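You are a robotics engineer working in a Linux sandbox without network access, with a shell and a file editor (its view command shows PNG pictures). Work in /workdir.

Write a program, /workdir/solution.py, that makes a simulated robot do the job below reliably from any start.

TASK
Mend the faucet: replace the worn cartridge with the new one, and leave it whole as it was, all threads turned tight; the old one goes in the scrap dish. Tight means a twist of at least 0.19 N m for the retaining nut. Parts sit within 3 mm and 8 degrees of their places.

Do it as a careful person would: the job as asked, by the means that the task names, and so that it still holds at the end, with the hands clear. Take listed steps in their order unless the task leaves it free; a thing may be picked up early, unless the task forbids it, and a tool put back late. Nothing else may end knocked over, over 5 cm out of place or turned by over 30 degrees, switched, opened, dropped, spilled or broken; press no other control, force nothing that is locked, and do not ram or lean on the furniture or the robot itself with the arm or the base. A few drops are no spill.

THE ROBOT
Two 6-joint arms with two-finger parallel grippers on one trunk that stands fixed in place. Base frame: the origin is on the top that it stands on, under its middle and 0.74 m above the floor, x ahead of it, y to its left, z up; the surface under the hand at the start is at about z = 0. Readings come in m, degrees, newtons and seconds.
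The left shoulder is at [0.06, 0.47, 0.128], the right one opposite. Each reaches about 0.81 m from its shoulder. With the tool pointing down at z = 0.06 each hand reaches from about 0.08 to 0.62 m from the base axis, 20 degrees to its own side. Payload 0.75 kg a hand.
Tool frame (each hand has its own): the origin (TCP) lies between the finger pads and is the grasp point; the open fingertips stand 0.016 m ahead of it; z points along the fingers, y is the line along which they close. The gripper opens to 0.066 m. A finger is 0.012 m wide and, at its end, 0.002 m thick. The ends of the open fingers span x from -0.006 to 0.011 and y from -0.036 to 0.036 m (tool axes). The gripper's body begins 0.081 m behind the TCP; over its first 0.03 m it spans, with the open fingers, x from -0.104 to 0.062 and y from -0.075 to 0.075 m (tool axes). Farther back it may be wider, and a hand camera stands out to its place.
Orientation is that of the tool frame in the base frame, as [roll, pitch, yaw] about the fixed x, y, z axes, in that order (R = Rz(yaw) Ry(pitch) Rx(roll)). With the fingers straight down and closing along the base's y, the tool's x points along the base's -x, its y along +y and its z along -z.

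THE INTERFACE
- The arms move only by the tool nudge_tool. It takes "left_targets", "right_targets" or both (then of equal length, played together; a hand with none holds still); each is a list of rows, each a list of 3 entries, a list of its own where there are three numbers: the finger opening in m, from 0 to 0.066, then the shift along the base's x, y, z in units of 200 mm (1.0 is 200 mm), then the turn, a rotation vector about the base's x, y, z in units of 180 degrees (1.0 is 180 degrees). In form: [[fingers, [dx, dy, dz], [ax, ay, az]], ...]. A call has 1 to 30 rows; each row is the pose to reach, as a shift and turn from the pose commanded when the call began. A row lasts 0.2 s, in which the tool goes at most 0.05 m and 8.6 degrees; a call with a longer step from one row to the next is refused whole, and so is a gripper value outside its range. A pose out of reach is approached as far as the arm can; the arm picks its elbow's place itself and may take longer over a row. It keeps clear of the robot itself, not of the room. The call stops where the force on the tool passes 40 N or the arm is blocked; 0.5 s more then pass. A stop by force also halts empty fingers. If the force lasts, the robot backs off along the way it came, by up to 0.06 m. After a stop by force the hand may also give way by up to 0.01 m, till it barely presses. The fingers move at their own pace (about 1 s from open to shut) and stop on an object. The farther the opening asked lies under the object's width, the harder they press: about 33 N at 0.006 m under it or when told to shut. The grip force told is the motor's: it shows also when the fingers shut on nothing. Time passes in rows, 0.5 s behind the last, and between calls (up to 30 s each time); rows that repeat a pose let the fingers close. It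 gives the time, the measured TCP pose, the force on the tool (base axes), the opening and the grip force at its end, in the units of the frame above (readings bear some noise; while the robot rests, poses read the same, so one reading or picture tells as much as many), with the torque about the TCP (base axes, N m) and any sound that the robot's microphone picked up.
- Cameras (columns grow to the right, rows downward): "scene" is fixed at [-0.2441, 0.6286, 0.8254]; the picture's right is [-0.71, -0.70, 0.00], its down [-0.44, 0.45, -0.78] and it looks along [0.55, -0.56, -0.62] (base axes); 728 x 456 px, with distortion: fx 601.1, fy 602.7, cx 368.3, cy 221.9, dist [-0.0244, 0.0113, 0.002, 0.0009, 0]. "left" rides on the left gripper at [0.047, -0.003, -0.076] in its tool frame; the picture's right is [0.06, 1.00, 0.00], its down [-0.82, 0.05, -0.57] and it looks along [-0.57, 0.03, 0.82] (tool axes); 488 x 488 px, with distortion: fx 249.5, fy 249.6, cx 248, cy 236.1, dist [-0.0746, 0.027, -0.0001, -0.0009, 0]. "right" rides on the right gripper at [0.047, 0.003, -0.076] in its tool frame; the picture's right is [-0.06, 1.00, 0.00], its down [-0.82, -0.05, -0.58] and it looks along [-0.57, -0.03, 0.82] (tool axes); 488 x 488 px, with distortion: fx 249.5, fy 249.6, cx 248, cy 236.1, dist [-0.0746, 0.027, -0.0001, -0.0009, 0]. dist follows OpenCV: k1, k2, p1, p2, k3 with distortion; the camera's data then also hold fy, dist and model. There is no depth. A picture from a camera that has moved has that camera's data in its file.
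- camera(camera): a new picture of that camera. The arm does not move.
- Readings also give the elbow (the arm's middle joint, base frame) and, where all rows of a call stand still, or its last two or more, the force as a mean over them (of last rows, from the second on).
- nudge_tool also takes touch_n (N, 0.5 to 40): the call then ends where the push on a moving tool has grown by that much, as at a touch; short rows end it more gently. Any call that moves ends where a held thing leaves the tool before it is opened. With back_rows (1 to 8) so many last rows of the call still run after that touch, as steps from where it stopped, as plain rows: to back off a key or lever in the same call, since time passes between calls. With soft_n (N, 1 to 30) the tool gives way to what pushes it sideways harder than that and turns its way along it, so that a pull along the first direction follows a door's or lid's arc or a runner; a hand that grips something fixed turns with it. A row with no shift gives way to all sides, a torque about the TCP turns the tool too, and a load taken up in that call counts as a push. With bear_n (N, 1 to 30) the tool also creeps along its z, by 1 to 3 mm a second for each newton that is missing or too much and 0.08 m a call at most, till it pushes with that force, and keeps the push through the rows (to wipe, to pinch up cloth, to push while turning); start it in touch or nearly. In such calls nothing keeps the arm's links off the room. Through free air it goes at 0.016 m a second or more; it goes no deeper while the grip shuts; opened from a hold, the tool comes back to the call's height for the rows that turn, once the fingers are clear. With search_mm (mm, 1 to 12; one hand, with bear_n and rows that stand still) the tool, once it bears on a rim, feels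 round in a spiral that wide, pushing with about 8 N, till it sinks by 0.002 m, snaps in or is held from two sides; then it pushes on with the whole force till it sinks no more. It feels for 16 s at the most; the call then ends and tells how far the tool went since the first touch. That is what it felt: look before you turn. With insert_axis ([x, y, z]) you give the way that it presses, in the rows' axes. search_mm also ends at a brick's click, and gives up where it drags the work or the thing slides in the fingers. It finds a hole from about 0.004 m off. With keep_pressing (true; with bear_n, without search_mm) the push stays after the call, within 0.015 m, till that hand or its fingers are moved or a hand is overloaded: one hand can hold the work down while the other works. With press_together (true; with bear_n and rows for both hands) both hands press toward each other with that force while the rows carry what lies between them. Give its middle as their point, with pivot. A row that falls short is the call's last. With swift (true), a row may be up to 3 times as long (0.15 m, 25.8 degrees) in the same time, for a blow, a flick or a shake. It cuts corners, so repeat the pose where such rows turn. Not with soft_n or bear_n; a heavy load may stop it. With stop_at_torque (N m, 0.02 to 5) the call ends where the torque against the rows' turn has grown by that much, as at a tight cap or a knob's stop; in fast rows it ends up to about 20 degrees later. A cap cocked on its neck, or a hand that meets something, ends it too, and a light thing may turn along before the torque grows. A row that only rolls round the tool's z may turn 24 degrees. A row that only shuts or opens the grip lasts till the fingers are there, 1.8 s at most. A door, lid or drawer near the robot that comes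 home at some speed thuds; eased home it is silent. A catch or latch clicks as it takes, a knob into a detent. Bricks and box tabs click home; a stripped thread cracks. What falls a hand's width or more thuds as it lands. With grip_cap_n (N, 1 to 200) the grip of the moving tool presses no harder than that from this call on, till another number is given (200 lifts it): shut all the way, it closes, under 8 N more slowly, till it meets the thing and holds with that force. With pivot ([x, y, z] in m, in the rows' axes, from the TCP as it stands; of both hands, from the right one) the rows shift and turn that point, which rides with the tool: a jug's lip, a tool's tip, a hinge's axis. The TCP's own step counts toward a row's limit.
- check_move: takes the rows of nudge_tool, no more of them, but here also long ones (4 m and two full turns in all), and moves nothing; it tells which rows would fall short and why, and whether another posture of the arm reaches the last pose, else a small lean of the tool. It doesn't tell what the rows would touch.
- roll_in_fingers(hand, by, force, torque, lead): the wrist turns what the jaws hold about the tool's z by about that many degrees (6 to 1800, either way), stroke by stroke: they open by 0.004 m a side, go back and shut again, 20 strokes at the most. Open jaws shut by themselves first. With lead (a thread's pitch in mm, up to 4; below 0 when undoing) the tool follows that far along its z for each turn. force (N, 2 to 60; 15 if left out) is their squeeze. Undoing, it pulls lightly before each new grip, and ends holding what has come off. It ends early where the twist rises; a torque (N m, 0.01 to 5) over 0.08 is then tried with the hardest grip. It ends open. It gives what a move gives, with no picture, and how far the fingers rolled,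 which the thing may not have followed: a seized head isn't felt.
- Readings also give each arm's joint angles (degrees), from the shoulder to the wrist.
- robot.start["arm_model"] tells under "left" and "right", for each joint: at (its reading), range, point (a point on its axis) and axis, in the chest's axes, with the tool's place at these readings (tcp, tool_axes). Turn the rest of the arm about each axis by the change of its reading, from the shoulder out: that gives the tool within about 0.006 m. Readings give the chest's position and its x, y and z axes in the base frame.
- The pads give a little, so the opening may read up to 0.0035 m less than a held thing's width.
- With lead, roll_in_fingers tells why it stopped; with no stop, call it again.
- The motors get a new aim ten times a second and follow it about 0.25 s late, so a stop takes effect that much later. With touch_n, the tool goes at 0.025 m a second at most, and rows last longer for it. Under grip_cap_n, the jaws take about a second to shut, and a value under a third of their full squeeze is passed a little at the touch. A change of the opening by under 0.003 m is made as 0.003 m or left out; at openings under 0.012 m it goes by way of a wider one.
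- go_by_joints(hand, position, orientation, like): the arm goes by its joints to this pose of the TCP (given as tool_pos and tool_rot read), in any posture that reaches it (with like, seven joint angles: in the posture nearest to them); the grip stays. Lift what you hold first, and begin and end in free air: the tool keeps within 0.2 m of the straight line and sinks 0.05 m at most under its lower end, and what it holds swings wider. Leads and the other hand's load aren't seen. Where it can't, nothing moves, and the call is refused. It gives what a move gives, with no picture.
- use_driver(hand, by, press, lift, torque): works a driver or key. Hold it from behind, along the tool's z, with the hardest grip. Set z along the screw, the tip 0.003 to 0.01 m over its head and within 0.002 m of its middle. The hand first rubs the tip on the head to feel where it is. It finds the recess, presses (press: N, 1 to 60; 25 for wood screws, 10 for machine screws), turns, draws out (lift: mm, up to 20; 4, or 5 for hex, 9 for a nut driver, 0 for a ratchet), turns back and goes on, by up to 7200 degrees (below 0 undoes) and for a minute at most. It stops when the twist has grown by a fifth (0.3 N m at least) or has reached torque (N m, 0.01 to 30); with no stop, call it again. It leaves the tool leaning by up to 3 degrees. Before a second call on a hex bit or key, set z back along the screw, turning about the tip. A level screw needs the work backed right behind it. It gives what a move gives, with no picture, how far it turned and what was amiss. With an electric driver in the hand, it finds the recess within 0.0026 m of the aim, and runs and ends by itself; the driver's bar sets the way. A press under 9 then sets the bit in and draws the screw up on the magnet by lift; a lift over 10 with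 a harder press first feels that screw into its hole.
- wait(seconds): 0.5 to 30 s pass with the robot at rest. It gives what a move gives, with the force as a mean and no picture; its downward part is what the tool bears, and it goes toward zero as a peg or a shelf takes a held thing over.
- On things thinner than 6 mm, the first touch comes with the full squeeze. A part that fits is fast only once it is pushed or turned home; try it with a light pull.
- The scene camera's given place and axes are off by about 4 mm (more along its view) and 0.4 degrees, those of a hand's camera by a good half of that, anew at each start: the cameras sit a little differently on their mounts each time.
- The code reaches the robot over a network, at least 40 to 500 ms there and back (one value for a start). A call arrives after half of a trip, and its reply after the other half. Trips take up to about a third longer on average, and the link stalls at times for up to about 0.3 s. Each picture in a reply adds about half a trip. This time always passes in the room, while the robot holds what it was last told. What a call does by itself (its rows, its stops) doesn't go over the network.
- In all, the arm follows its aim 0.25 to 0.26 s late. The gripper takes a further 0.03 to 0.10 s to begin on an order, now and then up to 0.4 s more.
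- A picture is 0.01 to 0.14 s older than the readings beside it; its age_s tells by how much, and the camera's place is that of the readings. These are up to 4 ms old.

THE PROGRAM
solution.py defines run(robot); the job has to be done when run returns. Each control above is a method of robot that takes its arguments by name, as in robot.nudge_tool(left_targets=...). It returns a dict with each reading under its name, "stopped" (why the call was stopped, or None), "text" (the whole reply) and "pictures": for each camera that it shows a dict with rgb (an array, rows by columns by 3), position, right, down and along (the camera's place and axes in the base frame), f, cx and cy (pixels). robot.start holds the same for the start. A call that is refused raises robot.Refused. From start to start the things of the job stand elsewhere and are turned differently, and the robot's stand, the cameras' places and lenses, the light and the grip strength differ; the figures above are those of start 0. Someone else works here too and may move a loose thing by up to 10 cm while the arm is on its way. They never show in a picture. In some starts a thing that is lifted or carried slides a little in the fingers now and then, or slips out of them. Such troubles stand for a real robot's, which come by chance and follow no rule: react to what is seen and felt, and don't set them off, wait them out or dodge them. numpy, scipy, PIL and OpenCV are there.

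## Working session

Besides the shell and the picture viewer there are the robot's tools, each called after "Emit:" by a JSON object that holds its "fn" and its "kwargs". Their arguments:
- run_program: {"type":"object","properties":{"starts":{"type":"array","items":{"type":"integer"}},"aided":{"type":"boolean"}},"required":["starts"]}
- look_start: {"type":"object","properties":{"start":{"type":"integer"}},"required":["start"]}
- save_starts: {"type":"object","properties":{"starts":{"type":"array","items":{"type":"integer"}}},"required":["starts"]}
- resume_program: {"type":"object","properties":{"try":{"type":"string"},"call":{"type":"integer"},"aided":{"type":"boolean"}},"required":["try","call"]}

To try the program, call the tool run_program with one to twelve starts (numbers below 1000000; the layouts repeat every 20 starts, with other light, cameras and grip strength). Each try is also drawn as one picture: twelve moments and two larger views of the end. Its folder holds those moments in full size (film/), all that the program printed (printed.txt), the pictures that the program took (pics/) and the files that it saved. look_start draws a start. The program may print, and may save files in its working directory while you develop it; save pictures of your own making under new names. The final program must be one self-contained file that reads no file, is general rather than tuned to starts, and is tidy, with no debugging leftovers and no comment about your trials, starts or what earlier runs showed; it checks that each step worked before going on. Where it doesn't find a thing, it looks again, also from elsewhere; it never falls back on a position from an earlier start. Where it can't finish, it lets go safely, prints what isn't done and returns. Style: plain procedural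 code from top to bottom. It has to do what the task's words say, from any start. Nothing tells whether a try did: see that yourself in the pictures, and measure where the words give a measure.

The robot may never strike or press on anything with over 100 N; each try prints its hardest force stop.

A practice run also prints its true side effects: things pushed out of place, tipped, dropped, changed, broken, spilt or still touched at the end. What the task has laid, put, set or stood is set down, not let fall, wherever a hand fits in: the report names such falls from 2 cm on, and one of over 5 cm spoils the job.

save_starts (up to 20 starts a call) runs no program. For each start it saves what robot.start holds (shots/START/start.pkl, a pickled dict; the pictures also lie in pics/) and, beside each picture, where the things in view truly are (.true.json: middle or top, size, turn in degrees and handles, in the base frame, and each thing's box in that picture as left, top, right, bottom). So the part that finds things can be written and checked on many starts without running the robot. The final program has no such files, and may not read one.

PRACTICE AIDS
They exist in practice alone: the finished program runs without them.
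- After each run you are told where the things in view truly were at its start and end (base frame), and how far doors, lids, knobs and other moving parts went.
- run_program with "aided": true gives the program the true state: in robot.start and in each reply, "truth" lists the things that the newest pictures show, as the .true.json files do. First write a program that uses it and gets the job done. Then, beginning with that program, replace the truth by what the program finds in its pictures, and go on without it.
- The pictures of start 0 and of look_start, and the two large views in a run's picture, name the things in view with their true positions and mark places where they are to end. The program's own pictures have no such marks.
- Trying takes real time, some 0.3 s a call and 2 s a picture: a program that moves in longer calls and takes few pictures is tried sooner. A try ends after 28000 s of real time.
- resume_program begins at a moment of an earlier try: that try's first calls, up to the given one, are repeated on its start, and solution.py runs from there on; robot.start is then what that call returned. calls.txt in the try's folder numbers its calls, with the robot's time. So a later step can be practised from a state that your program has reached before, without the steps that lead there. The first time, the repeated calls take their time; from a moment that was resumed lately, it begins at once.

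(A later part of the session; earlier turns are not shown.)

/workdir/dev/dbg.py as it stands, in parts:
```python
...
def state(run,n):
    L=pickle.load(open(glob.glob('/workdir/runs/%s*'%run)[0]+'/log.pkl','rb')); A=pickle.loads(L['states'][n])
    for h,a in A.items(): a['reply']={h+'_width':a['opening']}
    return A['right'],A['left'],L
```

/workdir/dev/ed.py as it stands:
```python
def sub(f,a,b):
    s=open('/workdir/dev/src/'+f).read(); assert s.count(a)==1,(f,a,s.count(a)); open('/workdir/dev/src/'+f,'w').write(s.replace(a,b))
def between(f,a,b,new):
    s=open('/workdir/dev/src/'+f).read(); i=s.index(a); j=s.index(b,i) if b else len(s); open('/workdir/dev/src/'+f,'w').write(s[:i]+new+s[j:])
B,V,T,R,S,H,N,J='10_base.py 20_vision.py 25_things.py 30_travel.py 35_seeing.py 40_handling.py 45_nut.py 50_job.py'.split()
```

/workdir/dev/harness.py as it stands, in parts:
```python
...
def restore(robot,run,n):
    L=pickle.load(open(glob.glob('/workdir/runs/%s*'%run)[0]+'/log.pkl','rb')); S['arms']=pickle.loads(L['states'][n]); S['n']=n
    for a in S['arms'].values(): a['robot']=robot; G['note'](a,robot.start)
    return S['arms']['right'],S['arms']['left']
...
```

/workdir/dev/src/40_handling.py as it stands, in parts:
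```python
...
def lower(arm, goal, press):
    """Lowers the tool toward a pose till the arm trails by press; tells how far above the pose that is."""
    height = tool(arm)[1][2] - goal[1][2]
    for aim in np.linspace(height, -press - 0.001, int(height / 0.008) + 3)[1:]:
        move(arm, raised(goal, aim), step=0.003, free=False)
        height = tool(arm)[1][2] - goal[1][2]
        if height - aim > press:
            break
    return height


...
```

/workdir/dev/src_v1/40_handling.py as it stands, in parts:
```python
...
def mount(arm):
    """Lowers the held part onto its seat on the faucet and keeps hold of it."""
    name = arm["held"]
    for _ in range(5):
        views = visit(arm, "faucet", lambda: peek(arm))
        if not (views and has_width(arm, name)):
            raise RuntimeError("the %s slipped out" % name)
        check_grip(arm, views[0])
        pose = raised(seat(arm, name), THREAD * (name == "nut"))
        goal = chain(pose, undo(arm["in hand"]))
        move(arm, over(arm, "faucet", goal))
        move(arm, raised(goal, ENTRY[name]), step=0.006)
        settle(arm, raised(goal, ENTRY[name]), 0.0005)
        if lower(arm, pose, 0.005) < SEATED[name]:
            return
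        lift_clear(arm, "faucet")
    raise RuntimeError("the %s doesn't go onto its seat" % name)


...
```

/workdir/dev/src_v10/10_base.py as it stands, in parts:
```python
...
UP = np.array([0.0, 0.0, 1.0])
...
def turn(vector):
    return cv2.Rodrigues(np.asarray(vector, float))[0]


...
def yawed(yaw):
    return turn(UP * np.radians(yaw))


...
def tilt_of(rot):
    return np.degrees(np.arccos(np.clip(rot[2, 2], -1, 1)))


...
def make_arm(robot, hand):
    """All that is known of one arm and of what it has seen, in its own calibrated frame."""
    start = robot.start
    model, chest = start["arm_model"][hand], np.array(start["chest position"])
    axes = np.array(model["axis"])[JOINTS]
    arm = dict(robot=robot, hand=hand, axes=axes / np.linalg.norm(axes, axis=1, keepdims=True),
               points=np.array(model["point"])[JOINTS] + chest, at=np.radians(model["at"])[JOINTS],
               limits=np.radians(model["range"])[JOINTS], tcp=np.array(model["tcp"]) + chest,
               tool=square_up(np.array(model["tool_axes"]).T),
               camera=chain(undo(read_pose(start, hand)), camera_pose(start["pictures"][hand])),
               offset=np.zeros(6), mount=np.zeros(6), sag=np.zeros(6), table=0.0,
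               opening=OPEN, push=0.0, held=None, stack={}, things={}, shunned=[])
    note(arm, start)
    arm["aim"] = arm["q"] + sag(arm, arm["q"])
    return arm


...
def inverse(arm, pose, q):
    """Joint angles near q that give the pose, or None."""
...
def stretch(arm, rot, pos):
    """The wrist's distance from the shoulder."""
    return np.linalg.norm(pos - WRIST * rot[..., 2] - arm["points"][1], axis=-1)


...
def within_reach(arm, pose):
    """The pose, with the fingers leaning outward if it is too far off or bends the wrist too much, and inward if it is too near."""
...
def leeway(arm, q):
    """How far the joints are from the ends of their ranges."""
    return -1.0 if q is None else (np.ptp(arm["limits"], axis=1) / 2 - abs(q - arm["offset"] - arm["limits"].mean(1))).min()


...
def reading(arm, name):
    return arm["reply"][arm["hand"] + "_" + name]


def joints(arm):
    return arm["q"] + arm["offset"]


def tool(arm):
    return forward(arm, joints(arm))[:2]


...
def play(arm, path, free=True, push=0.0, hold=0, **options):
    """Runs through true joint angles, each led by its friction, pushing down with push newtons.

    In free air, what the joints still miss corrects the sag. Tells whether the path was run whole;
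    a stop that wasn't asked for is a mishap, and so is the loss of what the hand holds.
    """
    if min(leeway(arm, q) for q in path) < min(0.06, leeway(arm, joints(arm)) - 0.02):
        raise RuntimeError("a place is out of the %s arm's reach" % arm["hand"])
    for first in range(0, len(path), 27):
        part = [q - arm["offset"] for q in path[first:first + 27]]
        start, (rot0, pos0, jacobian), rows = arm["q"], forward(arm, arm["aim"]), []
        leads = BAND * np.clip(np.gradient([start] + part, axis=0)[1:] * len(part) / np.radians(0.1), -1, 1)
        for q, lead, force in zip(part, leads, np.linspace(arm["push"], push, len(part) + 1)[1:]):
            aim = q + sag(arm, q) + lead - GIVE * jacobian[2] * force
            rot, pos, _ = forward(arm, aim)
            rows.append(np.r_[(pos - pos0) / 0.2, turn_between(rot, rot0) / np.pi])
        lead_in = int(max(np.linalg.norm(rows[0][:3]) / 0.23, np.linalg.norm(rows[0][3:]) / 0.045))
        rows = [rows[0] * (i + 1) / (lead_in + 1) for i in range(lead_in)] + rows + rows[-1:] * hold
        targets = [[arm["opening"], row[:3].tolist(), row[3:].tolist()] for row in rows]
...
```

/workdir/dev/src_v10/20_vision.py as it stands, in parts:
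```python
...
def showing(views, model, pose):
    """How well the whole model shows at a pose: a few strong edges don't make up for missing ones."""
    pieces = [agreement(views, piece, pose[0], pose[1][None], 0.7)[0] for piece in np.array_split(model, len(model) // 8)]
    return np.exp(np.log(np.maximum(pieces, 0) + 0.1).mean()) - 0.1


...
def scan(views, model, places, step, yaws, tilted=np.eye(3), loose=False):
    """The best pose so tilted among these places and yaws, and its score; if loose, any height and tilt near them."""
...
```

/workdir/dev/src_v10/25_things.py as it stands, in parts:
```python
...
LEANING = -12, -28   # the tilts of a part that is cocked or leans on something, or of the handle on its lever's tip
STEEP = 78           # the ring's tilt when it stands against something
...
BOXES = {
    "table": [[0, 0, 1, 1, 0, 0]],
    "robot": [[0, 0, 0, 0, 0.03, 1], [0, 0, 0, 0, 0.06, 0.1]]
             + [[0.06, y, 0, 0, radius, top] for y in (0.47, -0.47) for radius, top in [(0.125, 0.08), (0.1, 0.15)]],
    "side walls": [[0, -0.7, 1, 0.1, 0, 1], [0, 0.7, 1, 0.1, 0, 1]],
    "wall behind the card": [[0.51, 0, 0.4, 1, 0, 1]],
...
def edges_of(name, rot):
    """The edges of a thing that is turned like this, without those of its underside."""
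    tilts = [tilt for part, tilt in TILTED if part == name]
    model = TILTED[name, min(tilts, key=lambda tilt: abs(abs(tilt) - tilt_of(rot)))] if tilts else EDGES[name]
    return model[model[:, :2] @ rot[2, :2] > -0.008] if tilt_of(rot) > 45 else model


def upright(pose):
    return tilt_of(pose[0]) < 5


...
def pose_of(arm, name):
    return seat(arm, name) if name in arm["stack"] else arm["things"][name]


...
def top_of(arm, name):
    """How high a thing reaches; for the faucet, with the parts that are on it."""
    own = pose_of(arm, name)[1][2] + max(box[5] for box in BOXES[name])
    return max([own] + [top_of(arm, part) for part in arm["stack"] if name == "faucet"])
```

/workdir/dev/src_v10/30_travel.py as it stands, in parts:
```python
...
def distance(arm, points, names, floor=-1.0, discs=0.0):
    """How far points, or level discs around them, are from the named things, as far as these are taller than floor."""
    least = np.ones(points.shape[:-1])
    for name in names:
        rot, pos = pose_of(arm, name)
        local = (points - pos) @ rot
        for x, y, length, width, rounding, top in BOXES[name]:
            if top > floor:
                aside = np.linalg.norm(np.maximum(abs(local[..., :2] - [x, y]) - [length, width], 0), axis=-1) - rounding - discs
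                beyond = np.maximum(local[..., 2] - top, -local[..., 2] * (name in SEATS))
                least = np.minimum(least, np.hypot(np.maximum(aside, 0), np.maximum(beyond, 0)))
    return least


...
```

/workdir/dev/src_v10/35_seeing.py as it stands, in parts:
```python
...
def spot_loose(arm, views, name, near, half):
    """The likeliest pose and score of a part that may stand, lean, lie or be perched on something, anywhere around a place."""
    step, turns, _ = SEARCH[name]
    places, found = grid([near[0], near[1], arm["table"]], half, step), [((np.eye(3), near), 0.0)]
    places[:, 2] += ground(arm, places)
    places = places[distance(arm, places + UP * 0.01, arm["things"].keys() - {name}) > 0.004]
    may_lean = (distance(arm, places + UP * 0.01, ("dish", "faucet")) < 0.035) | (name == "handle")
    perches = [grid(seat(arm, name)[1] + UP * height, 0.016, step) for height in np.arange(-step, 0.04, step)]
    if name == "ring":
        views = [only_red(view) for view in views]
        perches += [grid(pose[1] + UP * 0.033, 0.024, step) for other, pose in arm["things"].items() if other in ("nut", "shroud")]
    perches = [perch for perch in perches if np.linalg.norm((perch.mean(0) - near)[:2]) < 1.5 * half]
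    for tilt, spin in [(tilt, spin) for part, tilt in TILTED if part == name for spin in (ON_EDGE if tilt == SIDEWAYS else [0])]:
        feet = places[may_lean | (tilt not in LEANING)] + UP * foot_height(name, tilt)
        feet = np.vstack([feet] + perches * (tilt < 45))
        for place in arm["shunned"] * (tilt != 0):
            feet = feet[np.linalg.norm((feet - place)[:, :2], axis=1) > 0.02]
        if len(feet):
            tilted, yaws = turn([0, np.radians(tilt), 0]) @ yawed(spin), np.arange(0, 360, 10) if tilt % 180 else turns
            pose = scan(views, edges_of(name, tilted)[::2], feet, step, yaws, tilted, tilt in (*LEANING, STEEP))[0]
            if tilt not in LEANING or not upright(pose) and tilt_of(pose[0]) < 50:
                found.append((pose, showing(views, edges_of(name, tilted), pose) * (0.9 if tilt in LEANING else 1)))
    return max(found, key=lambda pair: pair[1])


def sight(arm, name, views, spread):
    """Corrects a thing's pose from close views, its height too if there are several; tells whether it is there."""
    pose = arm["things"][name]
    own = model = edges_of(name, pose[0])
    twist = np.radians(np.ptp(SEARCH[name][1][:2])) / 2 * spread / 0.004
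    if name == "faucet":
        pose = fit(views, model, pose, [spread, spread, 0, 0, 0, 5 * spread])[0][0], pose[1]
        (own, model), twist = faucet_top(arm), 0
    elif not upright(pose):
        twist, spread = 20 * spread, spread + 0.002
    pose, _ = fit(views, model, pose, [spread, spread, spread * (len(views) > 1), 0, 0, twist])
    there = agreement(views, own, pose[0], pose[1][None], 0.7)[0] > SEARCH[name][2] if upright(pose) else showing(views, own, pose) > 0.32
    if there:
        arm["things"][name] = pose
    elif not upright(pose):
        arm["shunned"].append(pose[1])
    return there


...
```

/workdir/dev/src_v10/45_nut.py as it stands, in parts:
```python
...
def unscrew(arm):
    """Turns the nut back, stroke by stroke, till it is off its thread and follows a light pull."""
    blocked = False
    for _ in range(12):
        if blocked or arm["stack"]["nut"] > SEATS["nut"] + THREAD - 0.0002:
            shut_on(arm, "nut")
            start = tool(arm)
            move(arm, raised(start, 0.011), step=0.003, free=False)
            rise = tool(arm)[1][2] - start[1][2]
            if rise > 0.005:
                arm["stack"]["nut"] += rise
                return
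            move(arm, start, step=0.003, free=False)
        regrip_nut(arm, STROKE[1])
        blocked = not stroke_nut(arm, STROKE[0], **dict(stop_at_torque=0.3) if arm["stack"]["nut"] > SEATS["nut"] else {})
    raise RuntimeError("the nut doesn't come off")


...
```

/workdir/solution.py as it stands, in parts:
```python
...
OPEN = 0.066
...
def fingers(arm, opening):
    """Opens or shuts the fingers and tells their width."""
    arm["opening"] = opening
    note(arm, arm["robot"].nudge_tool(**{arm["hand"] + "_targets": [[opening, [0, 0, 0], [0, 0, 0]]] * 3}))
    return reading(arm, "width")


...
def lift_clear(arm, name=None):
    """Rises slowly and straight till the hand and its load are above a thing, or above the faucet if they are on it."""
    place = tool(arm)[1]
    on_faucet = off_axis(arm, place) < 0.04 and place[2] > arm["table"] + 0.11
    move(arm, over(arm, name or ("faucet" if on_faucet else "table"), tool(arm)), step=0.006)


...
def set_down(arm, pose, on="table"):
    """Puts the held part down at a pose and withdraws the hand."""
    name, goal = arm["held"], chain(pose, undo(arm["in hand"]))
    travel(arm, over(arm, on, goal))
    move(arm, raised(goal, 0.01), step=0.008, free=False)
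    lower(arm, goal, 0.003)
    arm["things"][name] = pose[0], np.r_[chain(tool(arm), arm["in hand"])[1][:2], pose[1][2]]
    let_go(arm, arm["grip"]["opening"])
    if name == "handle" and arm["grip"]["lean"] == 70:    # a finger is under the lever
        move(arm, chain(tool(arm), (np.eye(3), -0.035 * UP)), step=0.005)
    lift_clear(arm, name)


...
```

```bash
cd /workdir; ls runs | tail -30; grep -v "fit#\|scan#" runs/073_start191*/log.txt | sed -n '/^ 3[6-9][0-9]\|^ 4[0-9][0-9]\|^ 5[0-9][0-9]/p' | cut -c1-210 | head -170
```

```text
063_start177
064_start300
064_start301
064_start302
064_start303
064_start304
064_start305
066_start300
067_start300
068_start300
069_start178
069_start179
069_start180
069_start181
069_start182
069_start183
070_start178
071_start184
071_start185
071_start186
071_start187
071_start188
071_start189
072_start186
073_start190
073_start191
073_start192
073_start193
073_start194
073_start195
 362     travel([ 144.3 -138.7  280. ] y-26.4 t[0. 0.]) ->  [ 146.9 -139.6  279.5] y-25.7 t[ 1.4 -0.2] F[-2.5 -8.9 -6.8] Mz -0.03 w 54.5
 364     travel([  85.4 -164.5  280. ] y-106.4 t[0. 0.]) ->  [  86.4 -163.8  280.5] y-105.7 t[-0.2 -0.8] F[0.9 9.6 4.7] Mz 0.07 w 54.5
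 366     travel([  51.5 -102.4  280. ] y163.6 t[0. 0.]) ->  [  51.6 -103.2  280.7] y164.0 t[-1.   0.3] F[ 0.7 -9.  -6.8] Mz 0.13 w 54.5
 367     search(cartridge) right
 370      travel([ 280. -380.  270.] y150.0 t[-8.6  5. ]) ->  [ 283.1 -380.2  270.7] y150.0 t[-8.6  4.7] F[7.  3.6 4.4] Mz -0.08 w 54.5
 372      travel([ 260. -270.  270.] y-160.0 t[0. 0.]) ->  [ 260.5 -269.6  270.3] y-159.8 t[-0.5 -0.5] F[-4.6 -5.7 -5.8] Mz -0.07 w 54.5
 374      travel([ 300. -180.  270.] y180.0 t[0. 0.]) ->  [ 298.  -181.8  271.1] y-179.9 t[-0.1  0. ] F[-5.4 -8.1 -6.7] Mz 0.11 w 54.5
 377      travel([270. -60. 260.] y-170.0 t[9.8 1.7]) ->  [270.4 -59.4 260.5] y-170.2 t[9.6 1.9] F[ 6.2 14.5  6.7] Mz 0.08 w 54.5
 379      travel([180. -60. 260.] y-120.0 t[-5.  -8.6]) ->  [180.3 -60.5 261.1] y-120.3 t[-3.8 -7.1] F[ -4.9 -13.6  -6.9] Mz -0.09 w 54.5
 381      travel([ 190. -140.  260.] y-90.0 t[0.  9.9]) ->  [ 191.2 -140.2  261.2] y-90.1 t[0.9 9.7] F[1.6 8.1 4.8] Mz -0.12 w 54.5
 383      travel([ 300. -100.  260.] y-40.0 t[ 7.6 -6.4]) ->  [ 300.  -100.9  261.3] y-40.3 t[ 8.3 -5.7] F[ -7.3 -12.   -6.8] Mz -0.07 w 54.5
 386      travel([ 340. -270.  250.] y-80.0 t[  2.6 -14.6]) ->  [ 340.8 -269.6  249.6] y-80.2 t[  2.7 -15.1] F[8.  6.2 4.5] Mz 0.06 w 54.5
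 387  !! Mishap: there is no room to take the cartridge.
 387  free_hand() right
 389   fingers(0.066) -> 0.0655 [ 339.7 -271.9  250.8] y-80.1 t[  2.7 -15.3] F[-4.1 -4.4 -2.8] Mz 0.06 w 65.5
 390  search(cartridge) right
 393   travel([227.6 -92.1 280. ] y-13.5 t[0. 0.]) ->  [226.  -94.3 282.7] y-13.2 t[0.5 0.7] F[ -4.2 -10.4  -7.8] Mz -0.11 w 65.5
 395   travel([115.4 -76.4 280. ] y-93.5 t[0. 0.]) ->  [115.2 -78.  282. ] y-93.3 t[-0.6 -1. ] F[2.3 8.6 3.6] Mz 0.07 w 65.5
 397   travel([129.1 -77.3 280. ] y176.5 t[0. 0.]) ->  [130.9 -78.1 281.3] y176.4 t[-1.5 -0. ] F[ 1.7 10.7  4.7] Mz 0.08 w 65.5
 398   search(cartridge) right
 401    travel([ 280. -380.  270.] y150.0 t[-8.6  5. ]) ->  [ 282.1 -380.3  269.9] y149.9 t[-8.7  5. ] F[7.1 1.6 4.8] Mz -0.09 w 65.5
 403    travel([ 260. -270.  270.] y-160.0 t[0. 0.]) ->  [ 259.7 -270.5  270.2] y-160.0 t[-0.3 -0.4] F[-5.5 -4.8 -6.1] Mz -0.13 w 65.5
 405    travel([ 300. -180.  270.] y180.0 t[0. 0.]) ->  [ 297.2 -180.   270.3] y-179.5 t[-0.2  0.1] F[-5.2 -8.4 -6.6] Mz 0.08 w 65.5
 408    travel([270. -60. 260.] y-170.0 t[9.8 1.7]) ->  [269.4 -58.7 262.8] y-170.1 t[9.7 2.1] F[2.3 6.7 6.1] Mz 0.07 w 65.5
 410    travel([180. -60. 260.] y-120.0 t[-5.  -8.6]) ->  [180.3 -61.1 263. ] y-120.4 t[-3.4 -6.7] F[ -3.7 -12.3  -7.7] Mz -0.12 w 65.5
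 412    travel([ 190. -140.  260.] y-90.0 t[0.  9.9]) ->  [ 191.  -140.1  262.8] y-90.0 t[0.9 9.7] F[2.9 8.4 5.1] Mz -0.09 w 65.5
 414    travel([ 300. -100.  260.] y-40.0 t[ 7.6 -6.4]) ->  [ 300.3 -100.4  263.2] y-40.2 t[ 8.6 -6. ] F[ -7.2 -11.3  -8.6] Mz -0.07 w 65.5
 417    travel([ 340. -270.  250.] y-80.0 t[  2.6 -14.6]) ->  [ 340.8 -269.1  248.6] y-80.1 t[  2.8 -14.9] F[8.1 7.8 4.9] Mz 0.09 w 65.5
 420  travel([ 300. -420.  280.] y180.0 t[0. 0.]) ->  [ 301.3 -419.4  280.6] y-180.0 t[-0.6  0.3] F[6.1 2.1 6. ] Mz 0.09 w 65.5
 420  search(cartridge) left
 423   travel([280. 380. 270.] y-150.0 t[-8.6 -5. ]) ->  [280.2 379.6 270.9] y-149.8 t[-8.5 -5. ] F[ 6.5 -2.4  4.3] Mz 0.02 w 66.0
 425   travel([260. 270. 270.] y160.0 t[0. 0.]) ->  [259.4 270.  270.7] y159.8 t[-0.3 -0. ] F[-4.3  4.8 -5.2] Mz 0.06 w 66.0
 427   travel([300. 180. 270.] y180.0 t[0. 0.]) ->  [298.8 180.4 271.1] y179.9 t[-0.  -0.1] F[-5.4  7.6 -5.7] Mz -0.09 w 66.0
 430   travel([270.  60. 260.] y170.0 t[ 9.8 -1.7]) ->  [270.6  58.8 259. ] y170.0 t[ 9.8 -1.8] F[  6.7 -13.3   5.9] Mz -0.08 w 66.0
 432   travel([180.  60. 260.] y120.0 t[-5.   8.6]) ->  [181.   60.6 261.6] y120.1 t[-4.2  6.9] F[-3.3 14.  -7.6] Mz 0.11 w 66.0
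 434   travel([190. 140. 260.] y90.0 t[ 0.  -9.9]) ->  [190.9 139.4 263.3] y90.1 t[ 0.2 -9.7] F[ 2.8 -8.   3.9] Mz 0.10 w 66.0
 436   travel([300. 100. 260.] y40.0 t[7.6 6.4]) ->  [299.5 100.4 263.8] y40.1 t[7.4 6.2] F[-6.2 11.6 -6.9] Mz 0.08 w 66.0
 439   travel([340. 270. 250.] y80.0 t[ 2.6 14.6]) ->  [339.7 270.  249.4] y80.0 t[ 2.5 14.7] F[ 8.5 -5.7  4.1] Mz -0.11 w 66.0
 442  travel([300. 420. 280.] y180.0 t[0. 0.]) ->  [300.1 420.2 280.6] y179.9 t[0.1 0.3] F[ 7.2 -2.2  4.2] Mz -0.07 w 66.0
 443  travel([ 300. -420.  280.] y180.0 t[0. 0.]) ->  [ 299.4 -419.4  279.9] y-180.0 t[-0.6  0.3] F[4.5 0.4 3.1] Mz 0.03 w 65.5
 443  fetch(cartridge) left
 443   pick(cartridge) left
 445    travel([169.8 266.8 140.6] y84.0 t[-2.5  4.5]) ->  [169.6 266.7 140.7] y83.6 t[-2.6  4.8] F[ 1.3 -0.4  3.5] Mz -0.01 w 55.0
 446      SIGHT cartridge  1 False 0.32
 446    search(cartridge) left
 449     travel([141.2 204.1 280. ] y-178.2 t[0. 0.]) ->  [141.9 204.4 279.8] y-178.0 t[-0.  -0.3] F[ 0.3  4.6 -4. ] Mz -0.10 w 55.0
 451     travel([208.1 250.2 280. ] y101.8 t[0. 0.]) ->  [208.2 251.3 281.4] y102.1 t[ 0.1 -0.2] F[ 2.2 -6.7  4.8] Mz 0.13 w 55.0
 453     travel([212.9 220.4 280. ] y11.8 t[0. 0.]) ->  [212.9 218.8 281. ] y12.0 t[0.2 0.2] F[-2.7  6.3 -6.7] Mz 0.08 w 55.0
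 454     search(cartridge) left
 458      travel([280. 380. 270.] y-150.0 t[-8.6 -5. ]) ->  [280.2 379.9 270.2] y-149.7 t[-8.6 -5.1] F[ 6.9 -0.2  5. ] Mz 0.00 w 55.0
 460      travel([260. 270. 270.] y160.0 t[0. 0.]) ->  [260.1 269.9 268.6] y160.3 t[-0.3  0.1] F[-4.   4.8 -5.9] Mz 0.11 w 55.0
 462      travel([300. 180. 270.] y180.0 t[0. 0.]) ->  [298.5 181.3 269.7] y179.8 t[0.1 0.2] F[-4.   7.8 -6.2] Mz -0.09 w 55.0
 465      travel([270.  60. 260.] y170.0 t[ 9.8 -1.7]) ->  [270.5  60.  258.7] y169.9 t[ 9.9 -1.7] F[  7.2 -13.3   6.4] Mz -0.12 w 55.0
 467      travel([180.  60. 260.] y120.0 t[-5.   8.6]) ->  [179.7  60.  261.3] y120.1 t[-4.2  7.2] F[-3.8 14.7 -7.9] Mz 0.13 w 55.0
 469      travel([190. 140. 260.] y90.0 t[ 0.  -9.9]) ->  [191.  139.8 262.1] y90.1 t[  0.1 -10.2] F[ 1.9 -7.6  5.1] Mz 0.11 w 55.0
 471      travel([300. 100. 260.] y40.0 t[7.6 6.4]) ->  [299.  100.9 263.3] y40.3 t[7.6 6.4] F[-6.8 11.3 -5.9] Mz 0.05 w 55.0
 474      travel([340. 270. 250.] y80.0 t[ 2.6 14.6]) ->  [340.2 270.1 248.9] y80.0 t[ 2.4 14.6] F[ 8.9 -7.1  3.9] Mz -0.08 w 55.0
 479    travel([275.1   9.4 141.6] y-38.1 t[ -2.  -40.3]) ->  [275.6   8.8 143.9] y-38.3 t[ -1.9 -40.6] F[ 0.3 -2.2  3.9] Mz -0.03 w 55.0
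 480      SIGHT cartridge  1 False 0.33
 480    search(cartridge) left
 481  !! Mishap: a place is out of the left arm's reach.
 481  free_hand() left
 483   fingers(0.066) -> 0.066 [275.    9.1 143.2] y-38.3 t[ -2.1 -40.5] F[-0.2  0.5 -1.2] Mz 0.00 w 66.0
 483  !! Mishap: a place is out of the left arm's reach.
 483  free_hand() left
 485   fingers(0.066) -> 0.066 [275.4   9.  143.4] y-38.2 t[ -1.9 -40.6] F[ 2.3 -1.4 -0.5] Mz -0.10 w 66.0
 485  !! Mishap: a place is out of the left arm's reach.
 485  free_hand() left
 487   fingers(0.066) -> 0.066 [275.4   9.  143.4] y-38.2 t[ -1.9 -40.6] F[ 1.  -2.  -0.1] Mz -0.15 w 66.0
 487  !! Mishap: a place is out of the left arm's reach.
 487  free_hand() left
 489   fingers(0.066) -> 0.066 [275.4   9.1 143.5] y-38.2 t[ -1.9 -40.6] F[ 1.6 -1.9 -0.5] Mz -0.13 w 66.0
 489  !! Mishap: a place is out of the left arm's reach.
 489  !! Stopped, because the tries with the cartridge keep failing. Not done: put the worn cartridge in the dish, put the cartridge on, put the ring on, put the nut on, put the shroud on, put the handle on.
 489  free_hand() left
 491   fingers(0.066) -> 0.066 [275.3   8.9 143.8] y-38.2 t[ -2.  -40.6] F[-0.7  0.3 -1.5] Mz -0.05 w 66.0
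 491  !! The left hand stays where it is, because a place is out of the left arm's reach.
 491  free_hand() right
 493   fingers(0.066) -> 0.0655 [ 298.4 -418.6  279.4] y-179.9 t[-0.8  0.2] F[-5.9  0.5 -5.8] Mz -0.12 w 65.5
 495  travel([ 300. -420.  280.] y180.0 t[0. 0.]) ->  [ 300.3 -419.6  279.7] y179.9 t[-0.3  0.1] F[5.5 1.9 3.9] Mz 0.07 w 65.5
 495  END
 495    F faucet body [0.207, -0.075, 0.065] -49.0 0 [0.0, 0.129]
 495    F new cartridge [0.283, 0.156, 0.042] -77.0 0 [0.0, 0.084]
 495    F chrome shroud [0.458, -0.384, 0.017] 133.0 0 [0.0, 0.034]
 495    F faucet handle [0.107, -0.207, 0.019] 13.0 0 [0.0, 0.039]
 495    F scrap dish [0.29, -0.37, 0.014] -73.0 0 [0.0, 0.028]
 495    F faucet leaflet [0.499, -0.075, 0.133] -88.0 0 [0.0, 0.265]
 495    F worn cartridge [0.058, -0.133, 0.017] 114.0 90 [-0.009, 0.043]
 495    F retaining nut [0.177, -0.279, 0.017] -17.0 0 [0.0, 0.033]
 495    F pressure ring [0.313, -0.253, 0.004] 130.0 0 [0.0, 0.008]
```

```bash
cd /workdir; grep -v "fit#\|scan#" runs/073_start191*/log.txt | sed -n '/^ 2[0-9][0-9]\|^ 3[0-6][0-9]/p' | cut -c1-200 | grep -v "travel" | tail -90
```

```text
 206  fetch(ring) right
 206   pick(ring) right
 209      SIGHT ring  1 True 0.95
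 212      SIGHT ring  2 True 0.92
 217    settle([ 236.2 -118.5  175.5] y-107.4 t[18.8 24.9]) ->  [ 236.7 -119.1  175.5] y-107.4 t[18.9 24.5] F[ 1.5  0.3 -0.7] Mz 0.02 w 60.0
 218    fingers(0) -> 0.0377 [ 236.7 -118.3  175.8] y-107.6 t[19.  24.6] F[ 0.3 -0.6  0.7] Mz 0.01 w 37.7
 220    lift_clear() ->  [ 237.1 -117.7  231.2] y-107.3 t[19.1 24.9] F[-0.6  0.  -5.4] Mz -0.04 w 37.7
 220   set_down([300.    0.    3.3] y8.1 t[0. 0.]) right
 223        H pressure ring below TCP 15.4 tilt 2 z 0.037 w 37.7 
 226    lower([299.7   0.2  21.5] y-142.0 t[ 0.1 -0.3], 0.003) -> 0.005144 [301.3   2.6  26.7] y-142.2 t[ 0.5 -0.1] F[1.5 2.7 4.1] Mz 0.07 w 37.7
 227        T pressure ring [0.299, 0.0, 0.013] -80.0 2 [0.008, 0.018]
 228        T pressure ring [0.299, 0.0, 0.004] -81.0 0 [0.0, 0.008]
 228    fingers(0.06) -> 0.0598 [302.1   3.1  29.2] y-142.2 t[ 0.6 -0.1] F[-2.4 -5.4  0.3] Mz 0.08 w 59.8
 229    lift_clear(ring) ->  [302.1   3.1  54.9] y-142.2 t[ 0.5 -0.7] F[-0.3 -0.7 -4.4] Mz 0.01 w 59.8
 229   search(ring) right
 237  take_off(ring) right
 237   pick(ring) right
 240      SIGHT ring  1 True 1.20
 243      SIGHT ring  2 True 1.14
 244    settle([302.7   2.8  19.5] y-120.0 t[0. 0.]) ->  [302.7   2.4  19.9] y-120.0 t[-0.  -0.4] F[ -6.6 -13.4  -0.1] Mz 0.08 w 59.8
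 245    fingers(0) -> 0.0375 [302.9   3.   19.9] y-120.0 t[ 0.  -0.3] F[-2.8 -6.7  1.1] Mz 0.07 w 37.5
 247        H pressure ring below TCP 16.1 tilt 1 z 0.023 w 37.5 
 247    lift_clear() ->  [302.1   1.7  43.1] y-120.0 t[-0.2 -1. ] F[-0.5 -0.5 -4.6] Mz 0.02 w 37.5
 247   park() right
 248    set_down([ 300.  -240.     3.3] y-136.2 t[0. 0.]) right
 255     lower([ 299.9 -240.1   20.7] y103.8 t[-0.2  0.2], 0.003) -> -0.0008233 [ 301.7 -238.6   19.9] y103.9 t[0.7 0.9] F[-7.4 -4.9  8.8] Mz -0.04 w 37.5
 257     fingers(0.06) -> 0.0596 [ 303.3 -237.    19.8] y104.2 t[1.1 1.3] F[ 2.2  2.4 -0.3] Mz -0.05 w 59.6
 258     lift_clear(ring) ->  [ 302.3 -237.5   48.2] y104.2 t[1.4 1.6] F[-1.2 -1.3 -5.7] Mz 0.02 w 59.6
 259     SIGHT ring  1 True 1.28
 259  scrap(cartridge) right
 259   pick(cartridge) right
 263      SIGHT faucet ['cartridge'] 1 True 0.46
 266      SIGHT faucet ['cartridge'] 2 True 0.48
 271    settle([ 242.9 -110.8  187.5] y-48.4 t[0. 0.]) ->  [ 242.9 -110.8  190.2] y-48.5 t[0.3 0.2] F[ 0.5 -0.2  0.6] Mz 0.03 w 39.6
 272    fingers(0) -> 0.0071 [ 242.7 -111.1  190.1] y-48.5 t[0.3 0.1] F[ 0.2 -1.3 -0.3] Mz -0.02 w 7.1
 274        H worn cartridge below TCP 42.6 tilt 0 z 0.148 w 7.1 
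 274    lift_clear() ->  [ 242.  -111.4  233.6] y-48.5 t[ 0.2 -0.4] F[-2.9 -8.4 -6.8] Mz -0.02 w 7.1
 276       T worn cartridge [0.273, -0.231, 0.018] 131.0 90 [-0.007, 0.042]
 276       STOP stopped in row 6 (right hand): the held thing left the tool; the commanded pose is now the measured one
 276       HEARD thud
 276  !! Mishap: the cartridge slipped in the fingers.
 276  free_hand() right
 278   fingers(0.066) -> 0.066 [ 289.5 -198.2  256.2] y-85.1 t[-0.4 -0.6] F[-2.  -1.1 -1.4] Mz -0.04 w 66.0
 279  search(cartridge) right
 280       T pressure ring [0.313, -0.253, 0.004] 130.0 0 [0.0, 0.008]
 287  rake(cartridge) right
 288   fingers(0) -> 0 [ 256.9 -158.5  281.3] y129.8 t[-1.   1.7] F[-3.1 -4.1 -1. ] Mz -0.09 w 0.0
 291     SIGHT cartridge  1 True 0.93
 295   settle([ 285.3 -223.6   70.8] y135.0 t[0. 0.]) ->  [ 284.8 -224.    70.3] y135.5 t[-0.2 -0.2] F[-0.7 -0.8 -1.8] Mz -0.13 w 0.0
 299       T worn cartridge [0.276, -0.233, 0.017] 131.0 90 [-0.009, 0.043]
 299   lower([ 285.3 -223.6   50.8] y135.0 t[0. 0.], 0.003) -> 0.001277 [ 286.4 -222.    52. ] y135.2 t[0.3 0.2] F[ 1.   0.1 14.8] Mz 0.10 w 0.0
 300       T worn cartridge [0.314, -0.194, 0.017] 131.0 90 [-0.009, 0.043]
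 301   lift_clear(cartridge) ->  [ 324.2 -181.7  143.2] y135.8 t[0.9 0.8] F[ 0.2 -0.7 -6.1] Mz -0.01 w 0.0
 302   fingers(0.066) -> 0.0655 [ 324.9 -182.1  143.6] y135.8 t[1.1 0.7] F[ 1.3 -0.1 -4.9] Mz 0.08 w 65.5
 302   search(cartridge) right
 310  rake(cartridge) right
 311   fingers(0) -> 0 [ 279.  -159.3  281.6] y127.1 t[-0.2  1.4] F[-1.2 -1.7 -0.2] Mz 0.01 w 0.0
 314     SIGHT cartridge  1 True 1.07
 319   settle([ 322.3 -173.9   70.8] y-105.0 t[0. 0.]) ->  [ 322.5 -174.    69.3] y-105.5 t[-0.3  0. ] F[ 6.8  8.  -2.2] Mz -0.02 w 0.0
 323   lower([ 322.3 -173.9   50.8] y-105.0 t[0. 0.], 0.003) -> 0.001224 [ 323.3 -172.4   52. ] y-105.1 t[0.4 0.7] F[0.9 1.6 9.9] Mz 0.01 w 0.0
 324       T worn cartridge [0.362, -0.198, 0.017] 131.0 90 [-0.009, 0.043]
 325   lift_clear(cartridge) ->  [ 369.6 -177.   141.1] y-104.8 t[1.2 1.5] F[-0.5  0.4 -6.1] Mz 0.00 w 0.0
 326   fingers(0.066) -> 0.066 [ 370.1 -176.5  144.2] y-104.7 t[1.4 1.7] F[-1.7 -1.6 -4.3] Mz -0.03 w 66.0
 326   search(cartridge) right
 334  fetch(cartridge) right
 334   pick(cartridge) right
 337      SIGHT cartridge  1 True 0.96
 340      SIGHT cartridge  2 True 0.86
 343    settle([ 353.  -205.9   26.2] y-139.0 t[11.2  9.7]) ->  [ 353.6 -205.9   26.5] y-139.2 t[11.5  9.9] F[ 0.  -0.5 -1.1] Mz 0.03 w 55.0
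 344    fingers(0) -> 0.0225 [ 353.8 -205.7   26.7] y-139.2 t[11.6  9.9] F[ 0.7 -0.3 -0.2] Mz 0.05 w 22.5
 346    lift_clear() ->  [ 351.6 -206.2   80.7] y-138.9 t[11.1  9.9] F[-0.5  0.  -6.5] Mz -0.06 w 22.5
 346   set_down([ 100.  -120.    20.8] y113.5 t[-52.5 -22.8]) right
 353    lower([  47.  -142.9   27. ] y-156.7 t[14.  6.], 0.003) -> -0.002532 [  46.5 -139.5   24.5] y-156.9 t[13.5  6.7] F[0.1 1.6 7.7] Mz -0.02 w 22.5
 355    fingers(0.055) -> 0.0545 [  45.6 -138.6   24.2] y-157.0 t[13.   6.9] F[-0.6 -0.5 -1.8] Mz -0.08 w 54.5
 356    lift_clear(cartridge) ->  [  45.3 -139.8  142.1] y-156.8 t[12.8  7.1] F[ 0.4 -1.2 -6.3] Mz 0.11 w 54.5
 356  fetch(cartridge) right
 356   pick(cartridge) right
 358      SIGHT cartridge  1 False 0.31
 358    search(cartridge) right
 367     search(cartridge) right
```

```bash
cd /workdir/dev; grep -n "fit#\|scan#" ../runs/073_start191*/log.txt | sed -n '/: 35[6-9]\|: 36[0-7]/p' | cut -c1-200 | head -20; cat sh2.py; cat dbg.py
```

```text
366: 358      fit#130 v[83] 101 0.31 [ 103.  -112.8   20.8] y115.2 t[-51.8 -24.4] d [3.6 3.7 0. ] 1.7
372: 367       scan#131 v[85, 86, 87] 64 0.31 [ 230.3 -122.2  134.5] y4.7 t[0. 0.] 3.1s
373: 367       scan#132 v[85, 86, 87] 60 0.39 [ 230.7 -111.8  134.7] y104.8 t[ -0.6 -12.7] 8.5s
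374: 367       scan#133 v[85, 86, 87] 60 0.42 [209.8 -12.4  43.9] y11.3 t[-25.1  -2.8] 6.0s
375: 367       scan#134 v[85, 86, 87] 51 0.46 [-2.5 81.2 20.8] y-51.8 t[ 35.4 -45.1] 10.3s
import sys,pickle,glob,cv2,numpy as np
L=pickle.load(open(glob.glob('/workdir/runs/%s*'%sys.argv[1])[0]+'/log.pkl','rb'))
ims=[]
for k in sys.argv[2:]:
    im=cv2.imdecode(L['views'][int(k)]['jpg'],1)[...,::-1].copy(); cv2.putText(im,k,(4,16),0,0.6,(0,255,255),2); ims.append(im)
while len(ims)%3: ims.append(0*ims[0])
cv2.imwrite('/workdir/v/a.png',np.vstack([np.hstack(ims[i:i+3]) for i in range(0,len(ims),3)]))
import sys,glob,pickle,numpy as np
G={}
for f in sorted(glob.glob('/workdir/dev/src/*.py')): exec(compile(open(f).read(),f,'exec'),G)
globals().update({k:v for k,v in G.items() if k[0]!='_'})
np.set_printoptions(precision=1,suppress=True,linewidth=200)
def state(run,n):
    L=pickle.load(open(glob.glob('/workdir/runs/%s*'%run)[0]+'/log.pkl','rb')); A=pickle.loads(L['states'][n])
    for h,a in A.items(): a['reply']={h+'_width':a['opening']}
    return A['right'],A['left'],L
```

```bash
cd /workdir/dev; python sh2.py 073_start191 83 85 86 87 91 92
```

```text
(no output)
```

View /workdir/v/a.png

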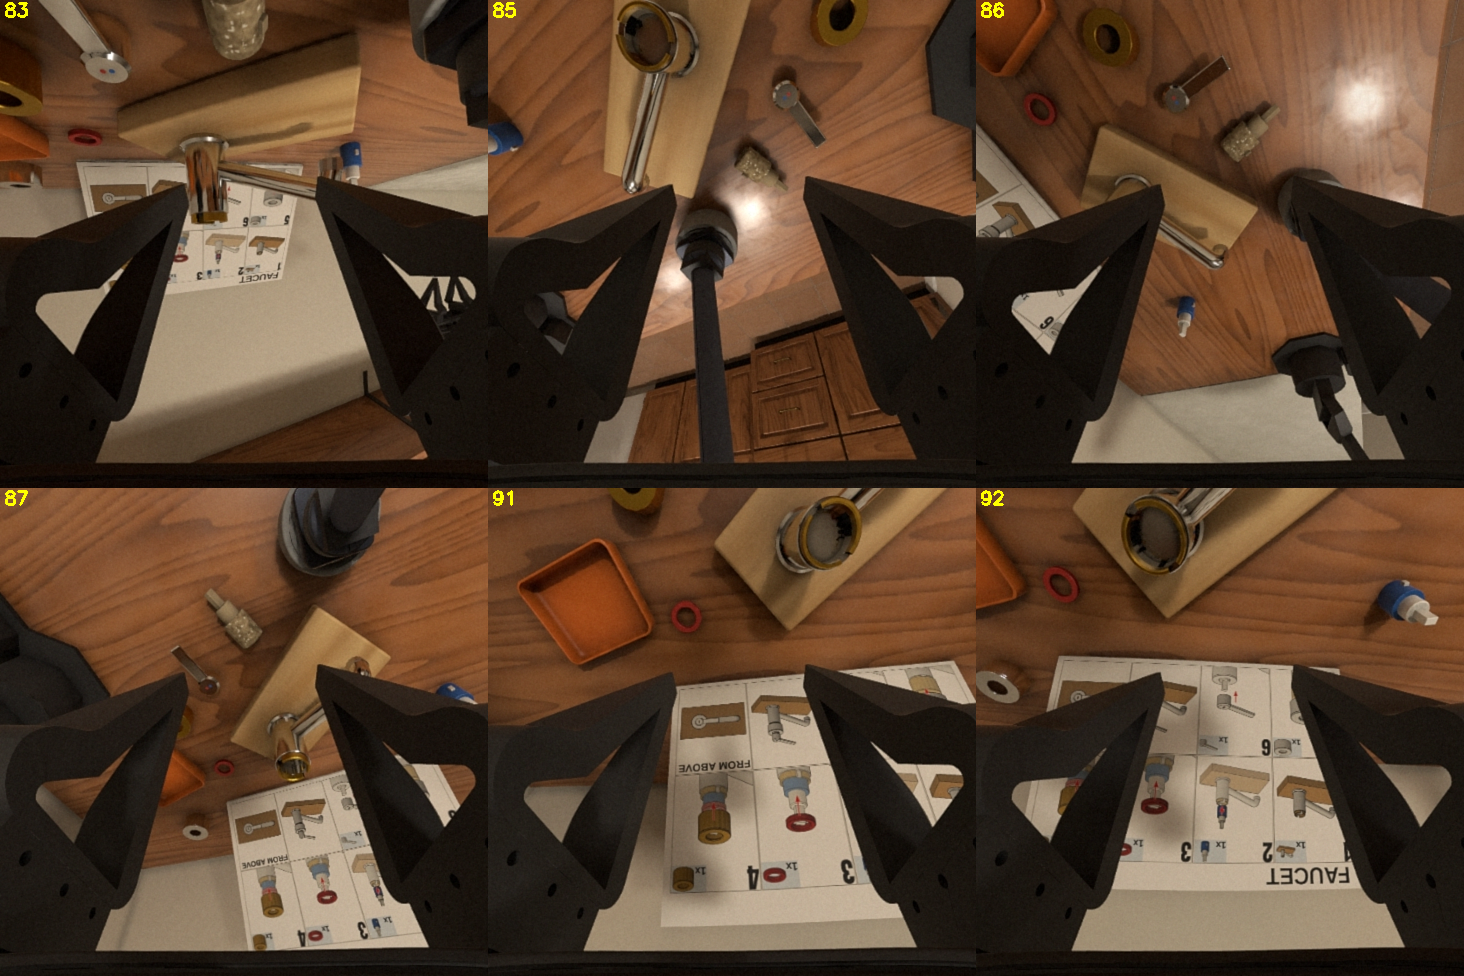

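```bash
cd /workdir/dev; cat > t37.py <<'E'
from dbg import *
R,Lf,L=state('073_start191',483)
a=Lf
print(np.degrees(joints(a)), np.degrees(a['limits']).T)
rot0,pos0=tool(a); q=joints(a)
for h in np.arange(0,0.12,0.01):
    p=within_reach(a,(rot0,pos0+UP*h)); q2=inverse(a,p,q)
    print(h, stretch(a,*p), None if q2 is None else np.degrees(q2), leeway(a,q2))
    if q2 is not None: q=q2
E
python t37.py
```

```text
[ 55.1  11.3 103.7  47.1  36.3 155.2] [[-175. -104.    2. -175. -105. -175.]
 [ 175.   70.  178.  175.  126.  175.]]
0.0 0.4190848427678944 [ 55.1  11.3 103.7  47.1  36.3 155.2] 0.3600535975847321
0.01 0.42291656301051084 [ 55.1  10.5 102.7  45.4  37.5 157.4] 0.3228780360384218
0.02 0.4269481620752757 [ 55.1   9.8 101.6  43.8  38.8 159.4] 0.2875838226524974
0.03 0.43117403322821796 [ 55.1   9.1 100.5  42.3  40.1 161.3] 0.25405823955643747
0.04 0.4355885223018634 [ 55.1   8.5  99.3  40.9  41.4 163.1] 0.22218502447901356
0.05 0.4401859545600626 [ 55.1   8.   98.   39.7  42.8 164.9] 0.191847864420144
0.06 0.4449606594102292 [ 55.1   7.5  96.7  38.5  44.2 166.5] 0.162932346229689
0.07 0.4499069928925517 [ 55.1   7.   95.3  37.3  45.7 168.1] 0.13532728090139612
0.08 0.4550193579227713 [ 55.1   6.7  93.9  36.3  47.1 169.6] 0.10892552543013556
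0.09 0.4602922223058778 [ 55.1   6.4  92.4  35.3  48.6 171.1] 0.08362440814916994
0.1 0.4657201345723805 [ 55.1   6.1  90.8  34.4  50.1 172.5] 0.0593258439732689
0.11 0.4712977377167736 [ 55.1   5.9  89.1  33.6  51.7 173.8] 0.035936206805039284
```

```bash
cd /workdir/dev; cp -r src src_v10b; cat > e75.py <<'E'
from ed import *
sub(H,'''    """Lowers the tool toward a pose till the arm trails by press; tells how far above the pose that is."""''',
'''    """Lowers the tool toward a pose till it bears on something and the arm trails by press; tells how far above the pose that is."""''')
sub(H,'''        if height - aim > press:
''','''        if height - aim > press + 0.005 * (reading(arm, "ft_force")[2] < 7):
''')
sub(T,'''    own = pose_of(arm, name)[1][2] + max(box[5] for box in BOXES[name])
''','''    rot, pos = pose_of(arm, name)
    own = pos[2] + max(rot[2] @ [x, y, z] + radius * np.hypot(*rot[2, :2]) for x, y, _, _, radius, top in BOXES[name] for z in (0, top))
''')
sub(B,'''    if min(leeway(arm, q) for q in path) < min(0.06, leeway(arm, joints(arm)) - 0.02):
        raise RuntimeError("a place is out of the %s arm's reach" % arm["hand"])
    for first in range(0, len(path), 27):
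        part = [q - arm["offset"] for q in path[first:first + 27]]
''','''    if any(q is None or leeway(arm, np.r_[q[:5], 0]) < 0 for q in path):    # the wrist's roll alone may fall short
        raise RuntimeError("a place is out of the %s arm's reach" % arm["hand"])
    for first in range(0, len(path), 27):
        part = [np.clip(q - arm["offset"], *(arm["limits"] + [0.05, -0.05]).T) for q in path[first:first + 27]]
''')
sub(S,'''        for place in arm["shunned"] * (tilt != 0):
            feet = feet[np.linalg.norm((feet - place)[:, :2], axis=1) > 0.02]
        if len(feet):
            tilted, yaws = turn([0, np.radians(tilt), 0]) @ yawed(spin), np.arange(0, 360, 10) if tilt % 180 else turns
            pose = scan(views, edges_of(name, tilted)[::2], feet, step, yaws, tilted, tilt in (*LEANING, STEEP))[0]
            if tilt not in LEANING or not upright(pose) and tilt_of(pose[0]) < 50:
                found.append((pose, showing(views, edges_of(name, tilted), pose) * (0.9 if tilt in LEANING else 1)))
''','''        tilted, yaws = turn([0, np.radians(tilt), 0]) @ yawed(spin), np.arange(0, 360, 10) if tilt % 180 else turns
        misses = sum((np.linalg.norm((feet - place)[:, :2], axis=1) < 0.02 for place in arm["missed at"] if tilt), np.zeros(len(feet)))
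        for count in set(misses):
            pose = scan(views, edges_of(name, tilted)[::2], feet[misses == count], step, yaws, tilted, tilt in (*LEANING, STEEP))[0]
            if tilt not in LEANING or not upright(pose) and tilt_of(pose[0]) < 50:
                found.append((pose, showing(views, edges_of(name, tilted), pose) * (0.9 if tilt in LEANING else 1) * 0.6 ** count))
''')
sub(S,'''    """The likeliest pose and score of a part that may stand, lean, lie or be perched on something, anywhere around a place."""
''','''    """The likeliest pose and score of a part that may stand, lean, lie or be perched on something, anywhere around a place.

    Places at which a close look has missed a fallen part count for less.
    """
''')
sub(S,'''arm["shunned"].append''','''arm["missed at"].append''')
sub(B,'''held=None, stack={}, things={}, shunned=[])
''','''held=None, stack={}, things={}, missed=[])
''')
sub(S,'''arm["missed at"].append''','''arm["missed"].append''')
sub(S,'''arm["missed at"] if''','''arm["missed"] if''')
sub(J,'''range(12):
        try:''','''range(16):
        try:''')
E
PYTHONPATH=. python e75.py; diff -r src src_v10b; awk 'length>140{print FILENAME": "FNR}' src/*.py; cat stub_resume.py; cat cases.txt
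```

```text
diff -r src/10_base.py src_v10b/10_base.py
89c89
<                opening=OPEN, push=0.0, held=None, stack={}, things={}, missed=[])
---
>                opening=OPEN, push=0.0, held=None, stack={}, things={}, shunned=[])
200c200
<     if any(q is None or leeway(arm, np.r_[q[:5], 0]) < 0 for q in path):    # the wrist's roll alone may fall short
---
>     if min(leeway(arm, q) for q in path) < min(0.06, leeway(arm, joints(arm)) - 0.02):
203c203
<         part = [np.clip(q - arm["offset"], *(arm["limits"] + [0.05, -0.05]).T) for q in path[first:first + 27]]
---
>         part = [q - arm["offset"] for q in path[first:first + 27]]
diff -r src/25_things.py src_v10b/25_things.py
151,152c151
<     rot, pos = pose_of(arm, name)
<     own = pos[2] + max(rot[2] @ [x, y, z] + radius * np.hypot(*rot[2, :2]) for x, y, _, _, radius, top in BOXES[name] for z in (0, top))
---
>     own = pose_of(arm, name)[1][2] + max(box[5] for box in BOXES[name])
diff -r src/35_seeing.py src_v10b/35_seeing.py
51,54c51
<     """The likeliest pose and score of a part that may stand, lean, lie or be perched on something, anywhere around a place.
< 
<     Places at which a close look has missed a fallen part count for less.
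<     """
---
>     """The likeliest pose and score of a part that may stand, lean, lie or be perched on something, anywhere around a place."""
68,71c65,69
<         tilted, yaws = turn([0, np.radians(tilt), 0]) @ yawed(spin), np.arange(0, 360, 10) if tilt % 180 else turns
<         misses = sum((np.linalg.norm((feet - place)[:, :2], axis=1) < 0.02 for place in arm["missed"] if tilt), np.zeros(len(feet)))
<         for count in set(misses):
<             pose = scan(views, edges_of(name, tilted)[::2], feet[misses == count], step, yaws, tilted, tilt in (*LEANING, STEEP))[0]
---
>         for place in arm["shunned"] * (tilt != 0):
>             feet = feet[np.linalg.norm((feet - place)[:, :2], axis=1) > 0.02]
>         if len(feet):
>             tilted, yaws = turn([0, np.radians(tilt), 0]) @ yawed(spin), np.arange(0, 360, 10) if tilt % 180 else turns
>             pose = scan(views, edges_of(name, tilted)[::2], feet, step, yaws, tilted, tilt in (*LEANING, STEEP))[0]
73c71
<                 found.append((pose, showing(views, edges_of(name, tilted), pose) * (0.9 if tilt in LEANING else 1) * 0.6 ** count))
---
>                 found.append((pose, showing(views, edges_of(name, tilted), pose) * (0.9 if tilt in LEANING else 1)))
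92c90
<         arm["missed"].append(pose[1])
---
>         arm["shunned"].append(pose[1])
diff -r src/40_handling.py src_v10b/40_handling.py
125c125
<     """Lowers the tool toward a pose till it bears on something and the arm trails by press; tells how far above the pose that is."""
---
>     """Lowers the tool toward a pose till the arm trails by press; tells how far above the pose that is."""
130c130
<         if height - aim > press + 0.005 * (reading(arm, "ft_force")[2] < 7):
---
>         if height - aim > press:
diff -r src/50_job.py src_v10b/50_job.py
137c137
<     for tries in range(16):
---
>     for tries in range(12):
import sys,re; sys.path.insert(0,'/workdir/dev')
import numpy as np, harness as H
G=H.G
def run(robot):
    for line in open('/workdir/dev/cases.txt'):
        r,n,name,step=line.split()
        if abs(float(open('/workdir/runs/%s/calls.txt'%r).readlines()[int(n)-1].split()[1])-robot.start['clock'])<0.06: break
    else: raise SystemExit('no case')
    right,left=H.restore(robot,r,int(n))
    def job(spy):
        for a in (right,left): a['robot']=spy
        if right['held']: right['things'][name]=(np.eye(3),np.r_[G['tool'](right)[1][:2],right['table']]); right['held']=None
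        G['search'](right,name,False)
        G['attempt'](G[step],name,right,left)
    H.run(robot,job)
071_start186 80 shroud take_off
```

```bash
cd /workdir/dev; cat > e76.py <<'E'
from ed import *
sub(J,'''    lift_clear(arm, name)
    fingers(arm, OPEN)''','''    lift_clear(arm, "faucet")
    fingers(arm, OPEN)''')
E
PYTHONPATH=. python e76.py; sed -i "s/for a in S\['arms'\].values(): a\['robot'\]=robot; G/for a in S['arms'].values(): a['robot']=robot; a.setdefault('missed',[]); G/" harness.py; echo "073_start191 356 cartridge scrap" > cases.txt; cp stub_resume.py ../solution.py; sed -n 354,358p ../runs/073_start191/calls.txt | cut -c1-150
```

```text
354 668.1 s nudge_tool
355 669.8 s nudge_tool
356 674.4 s nudge_tool
357 676.7 s nudge_tool
358 676.8 s camera
```

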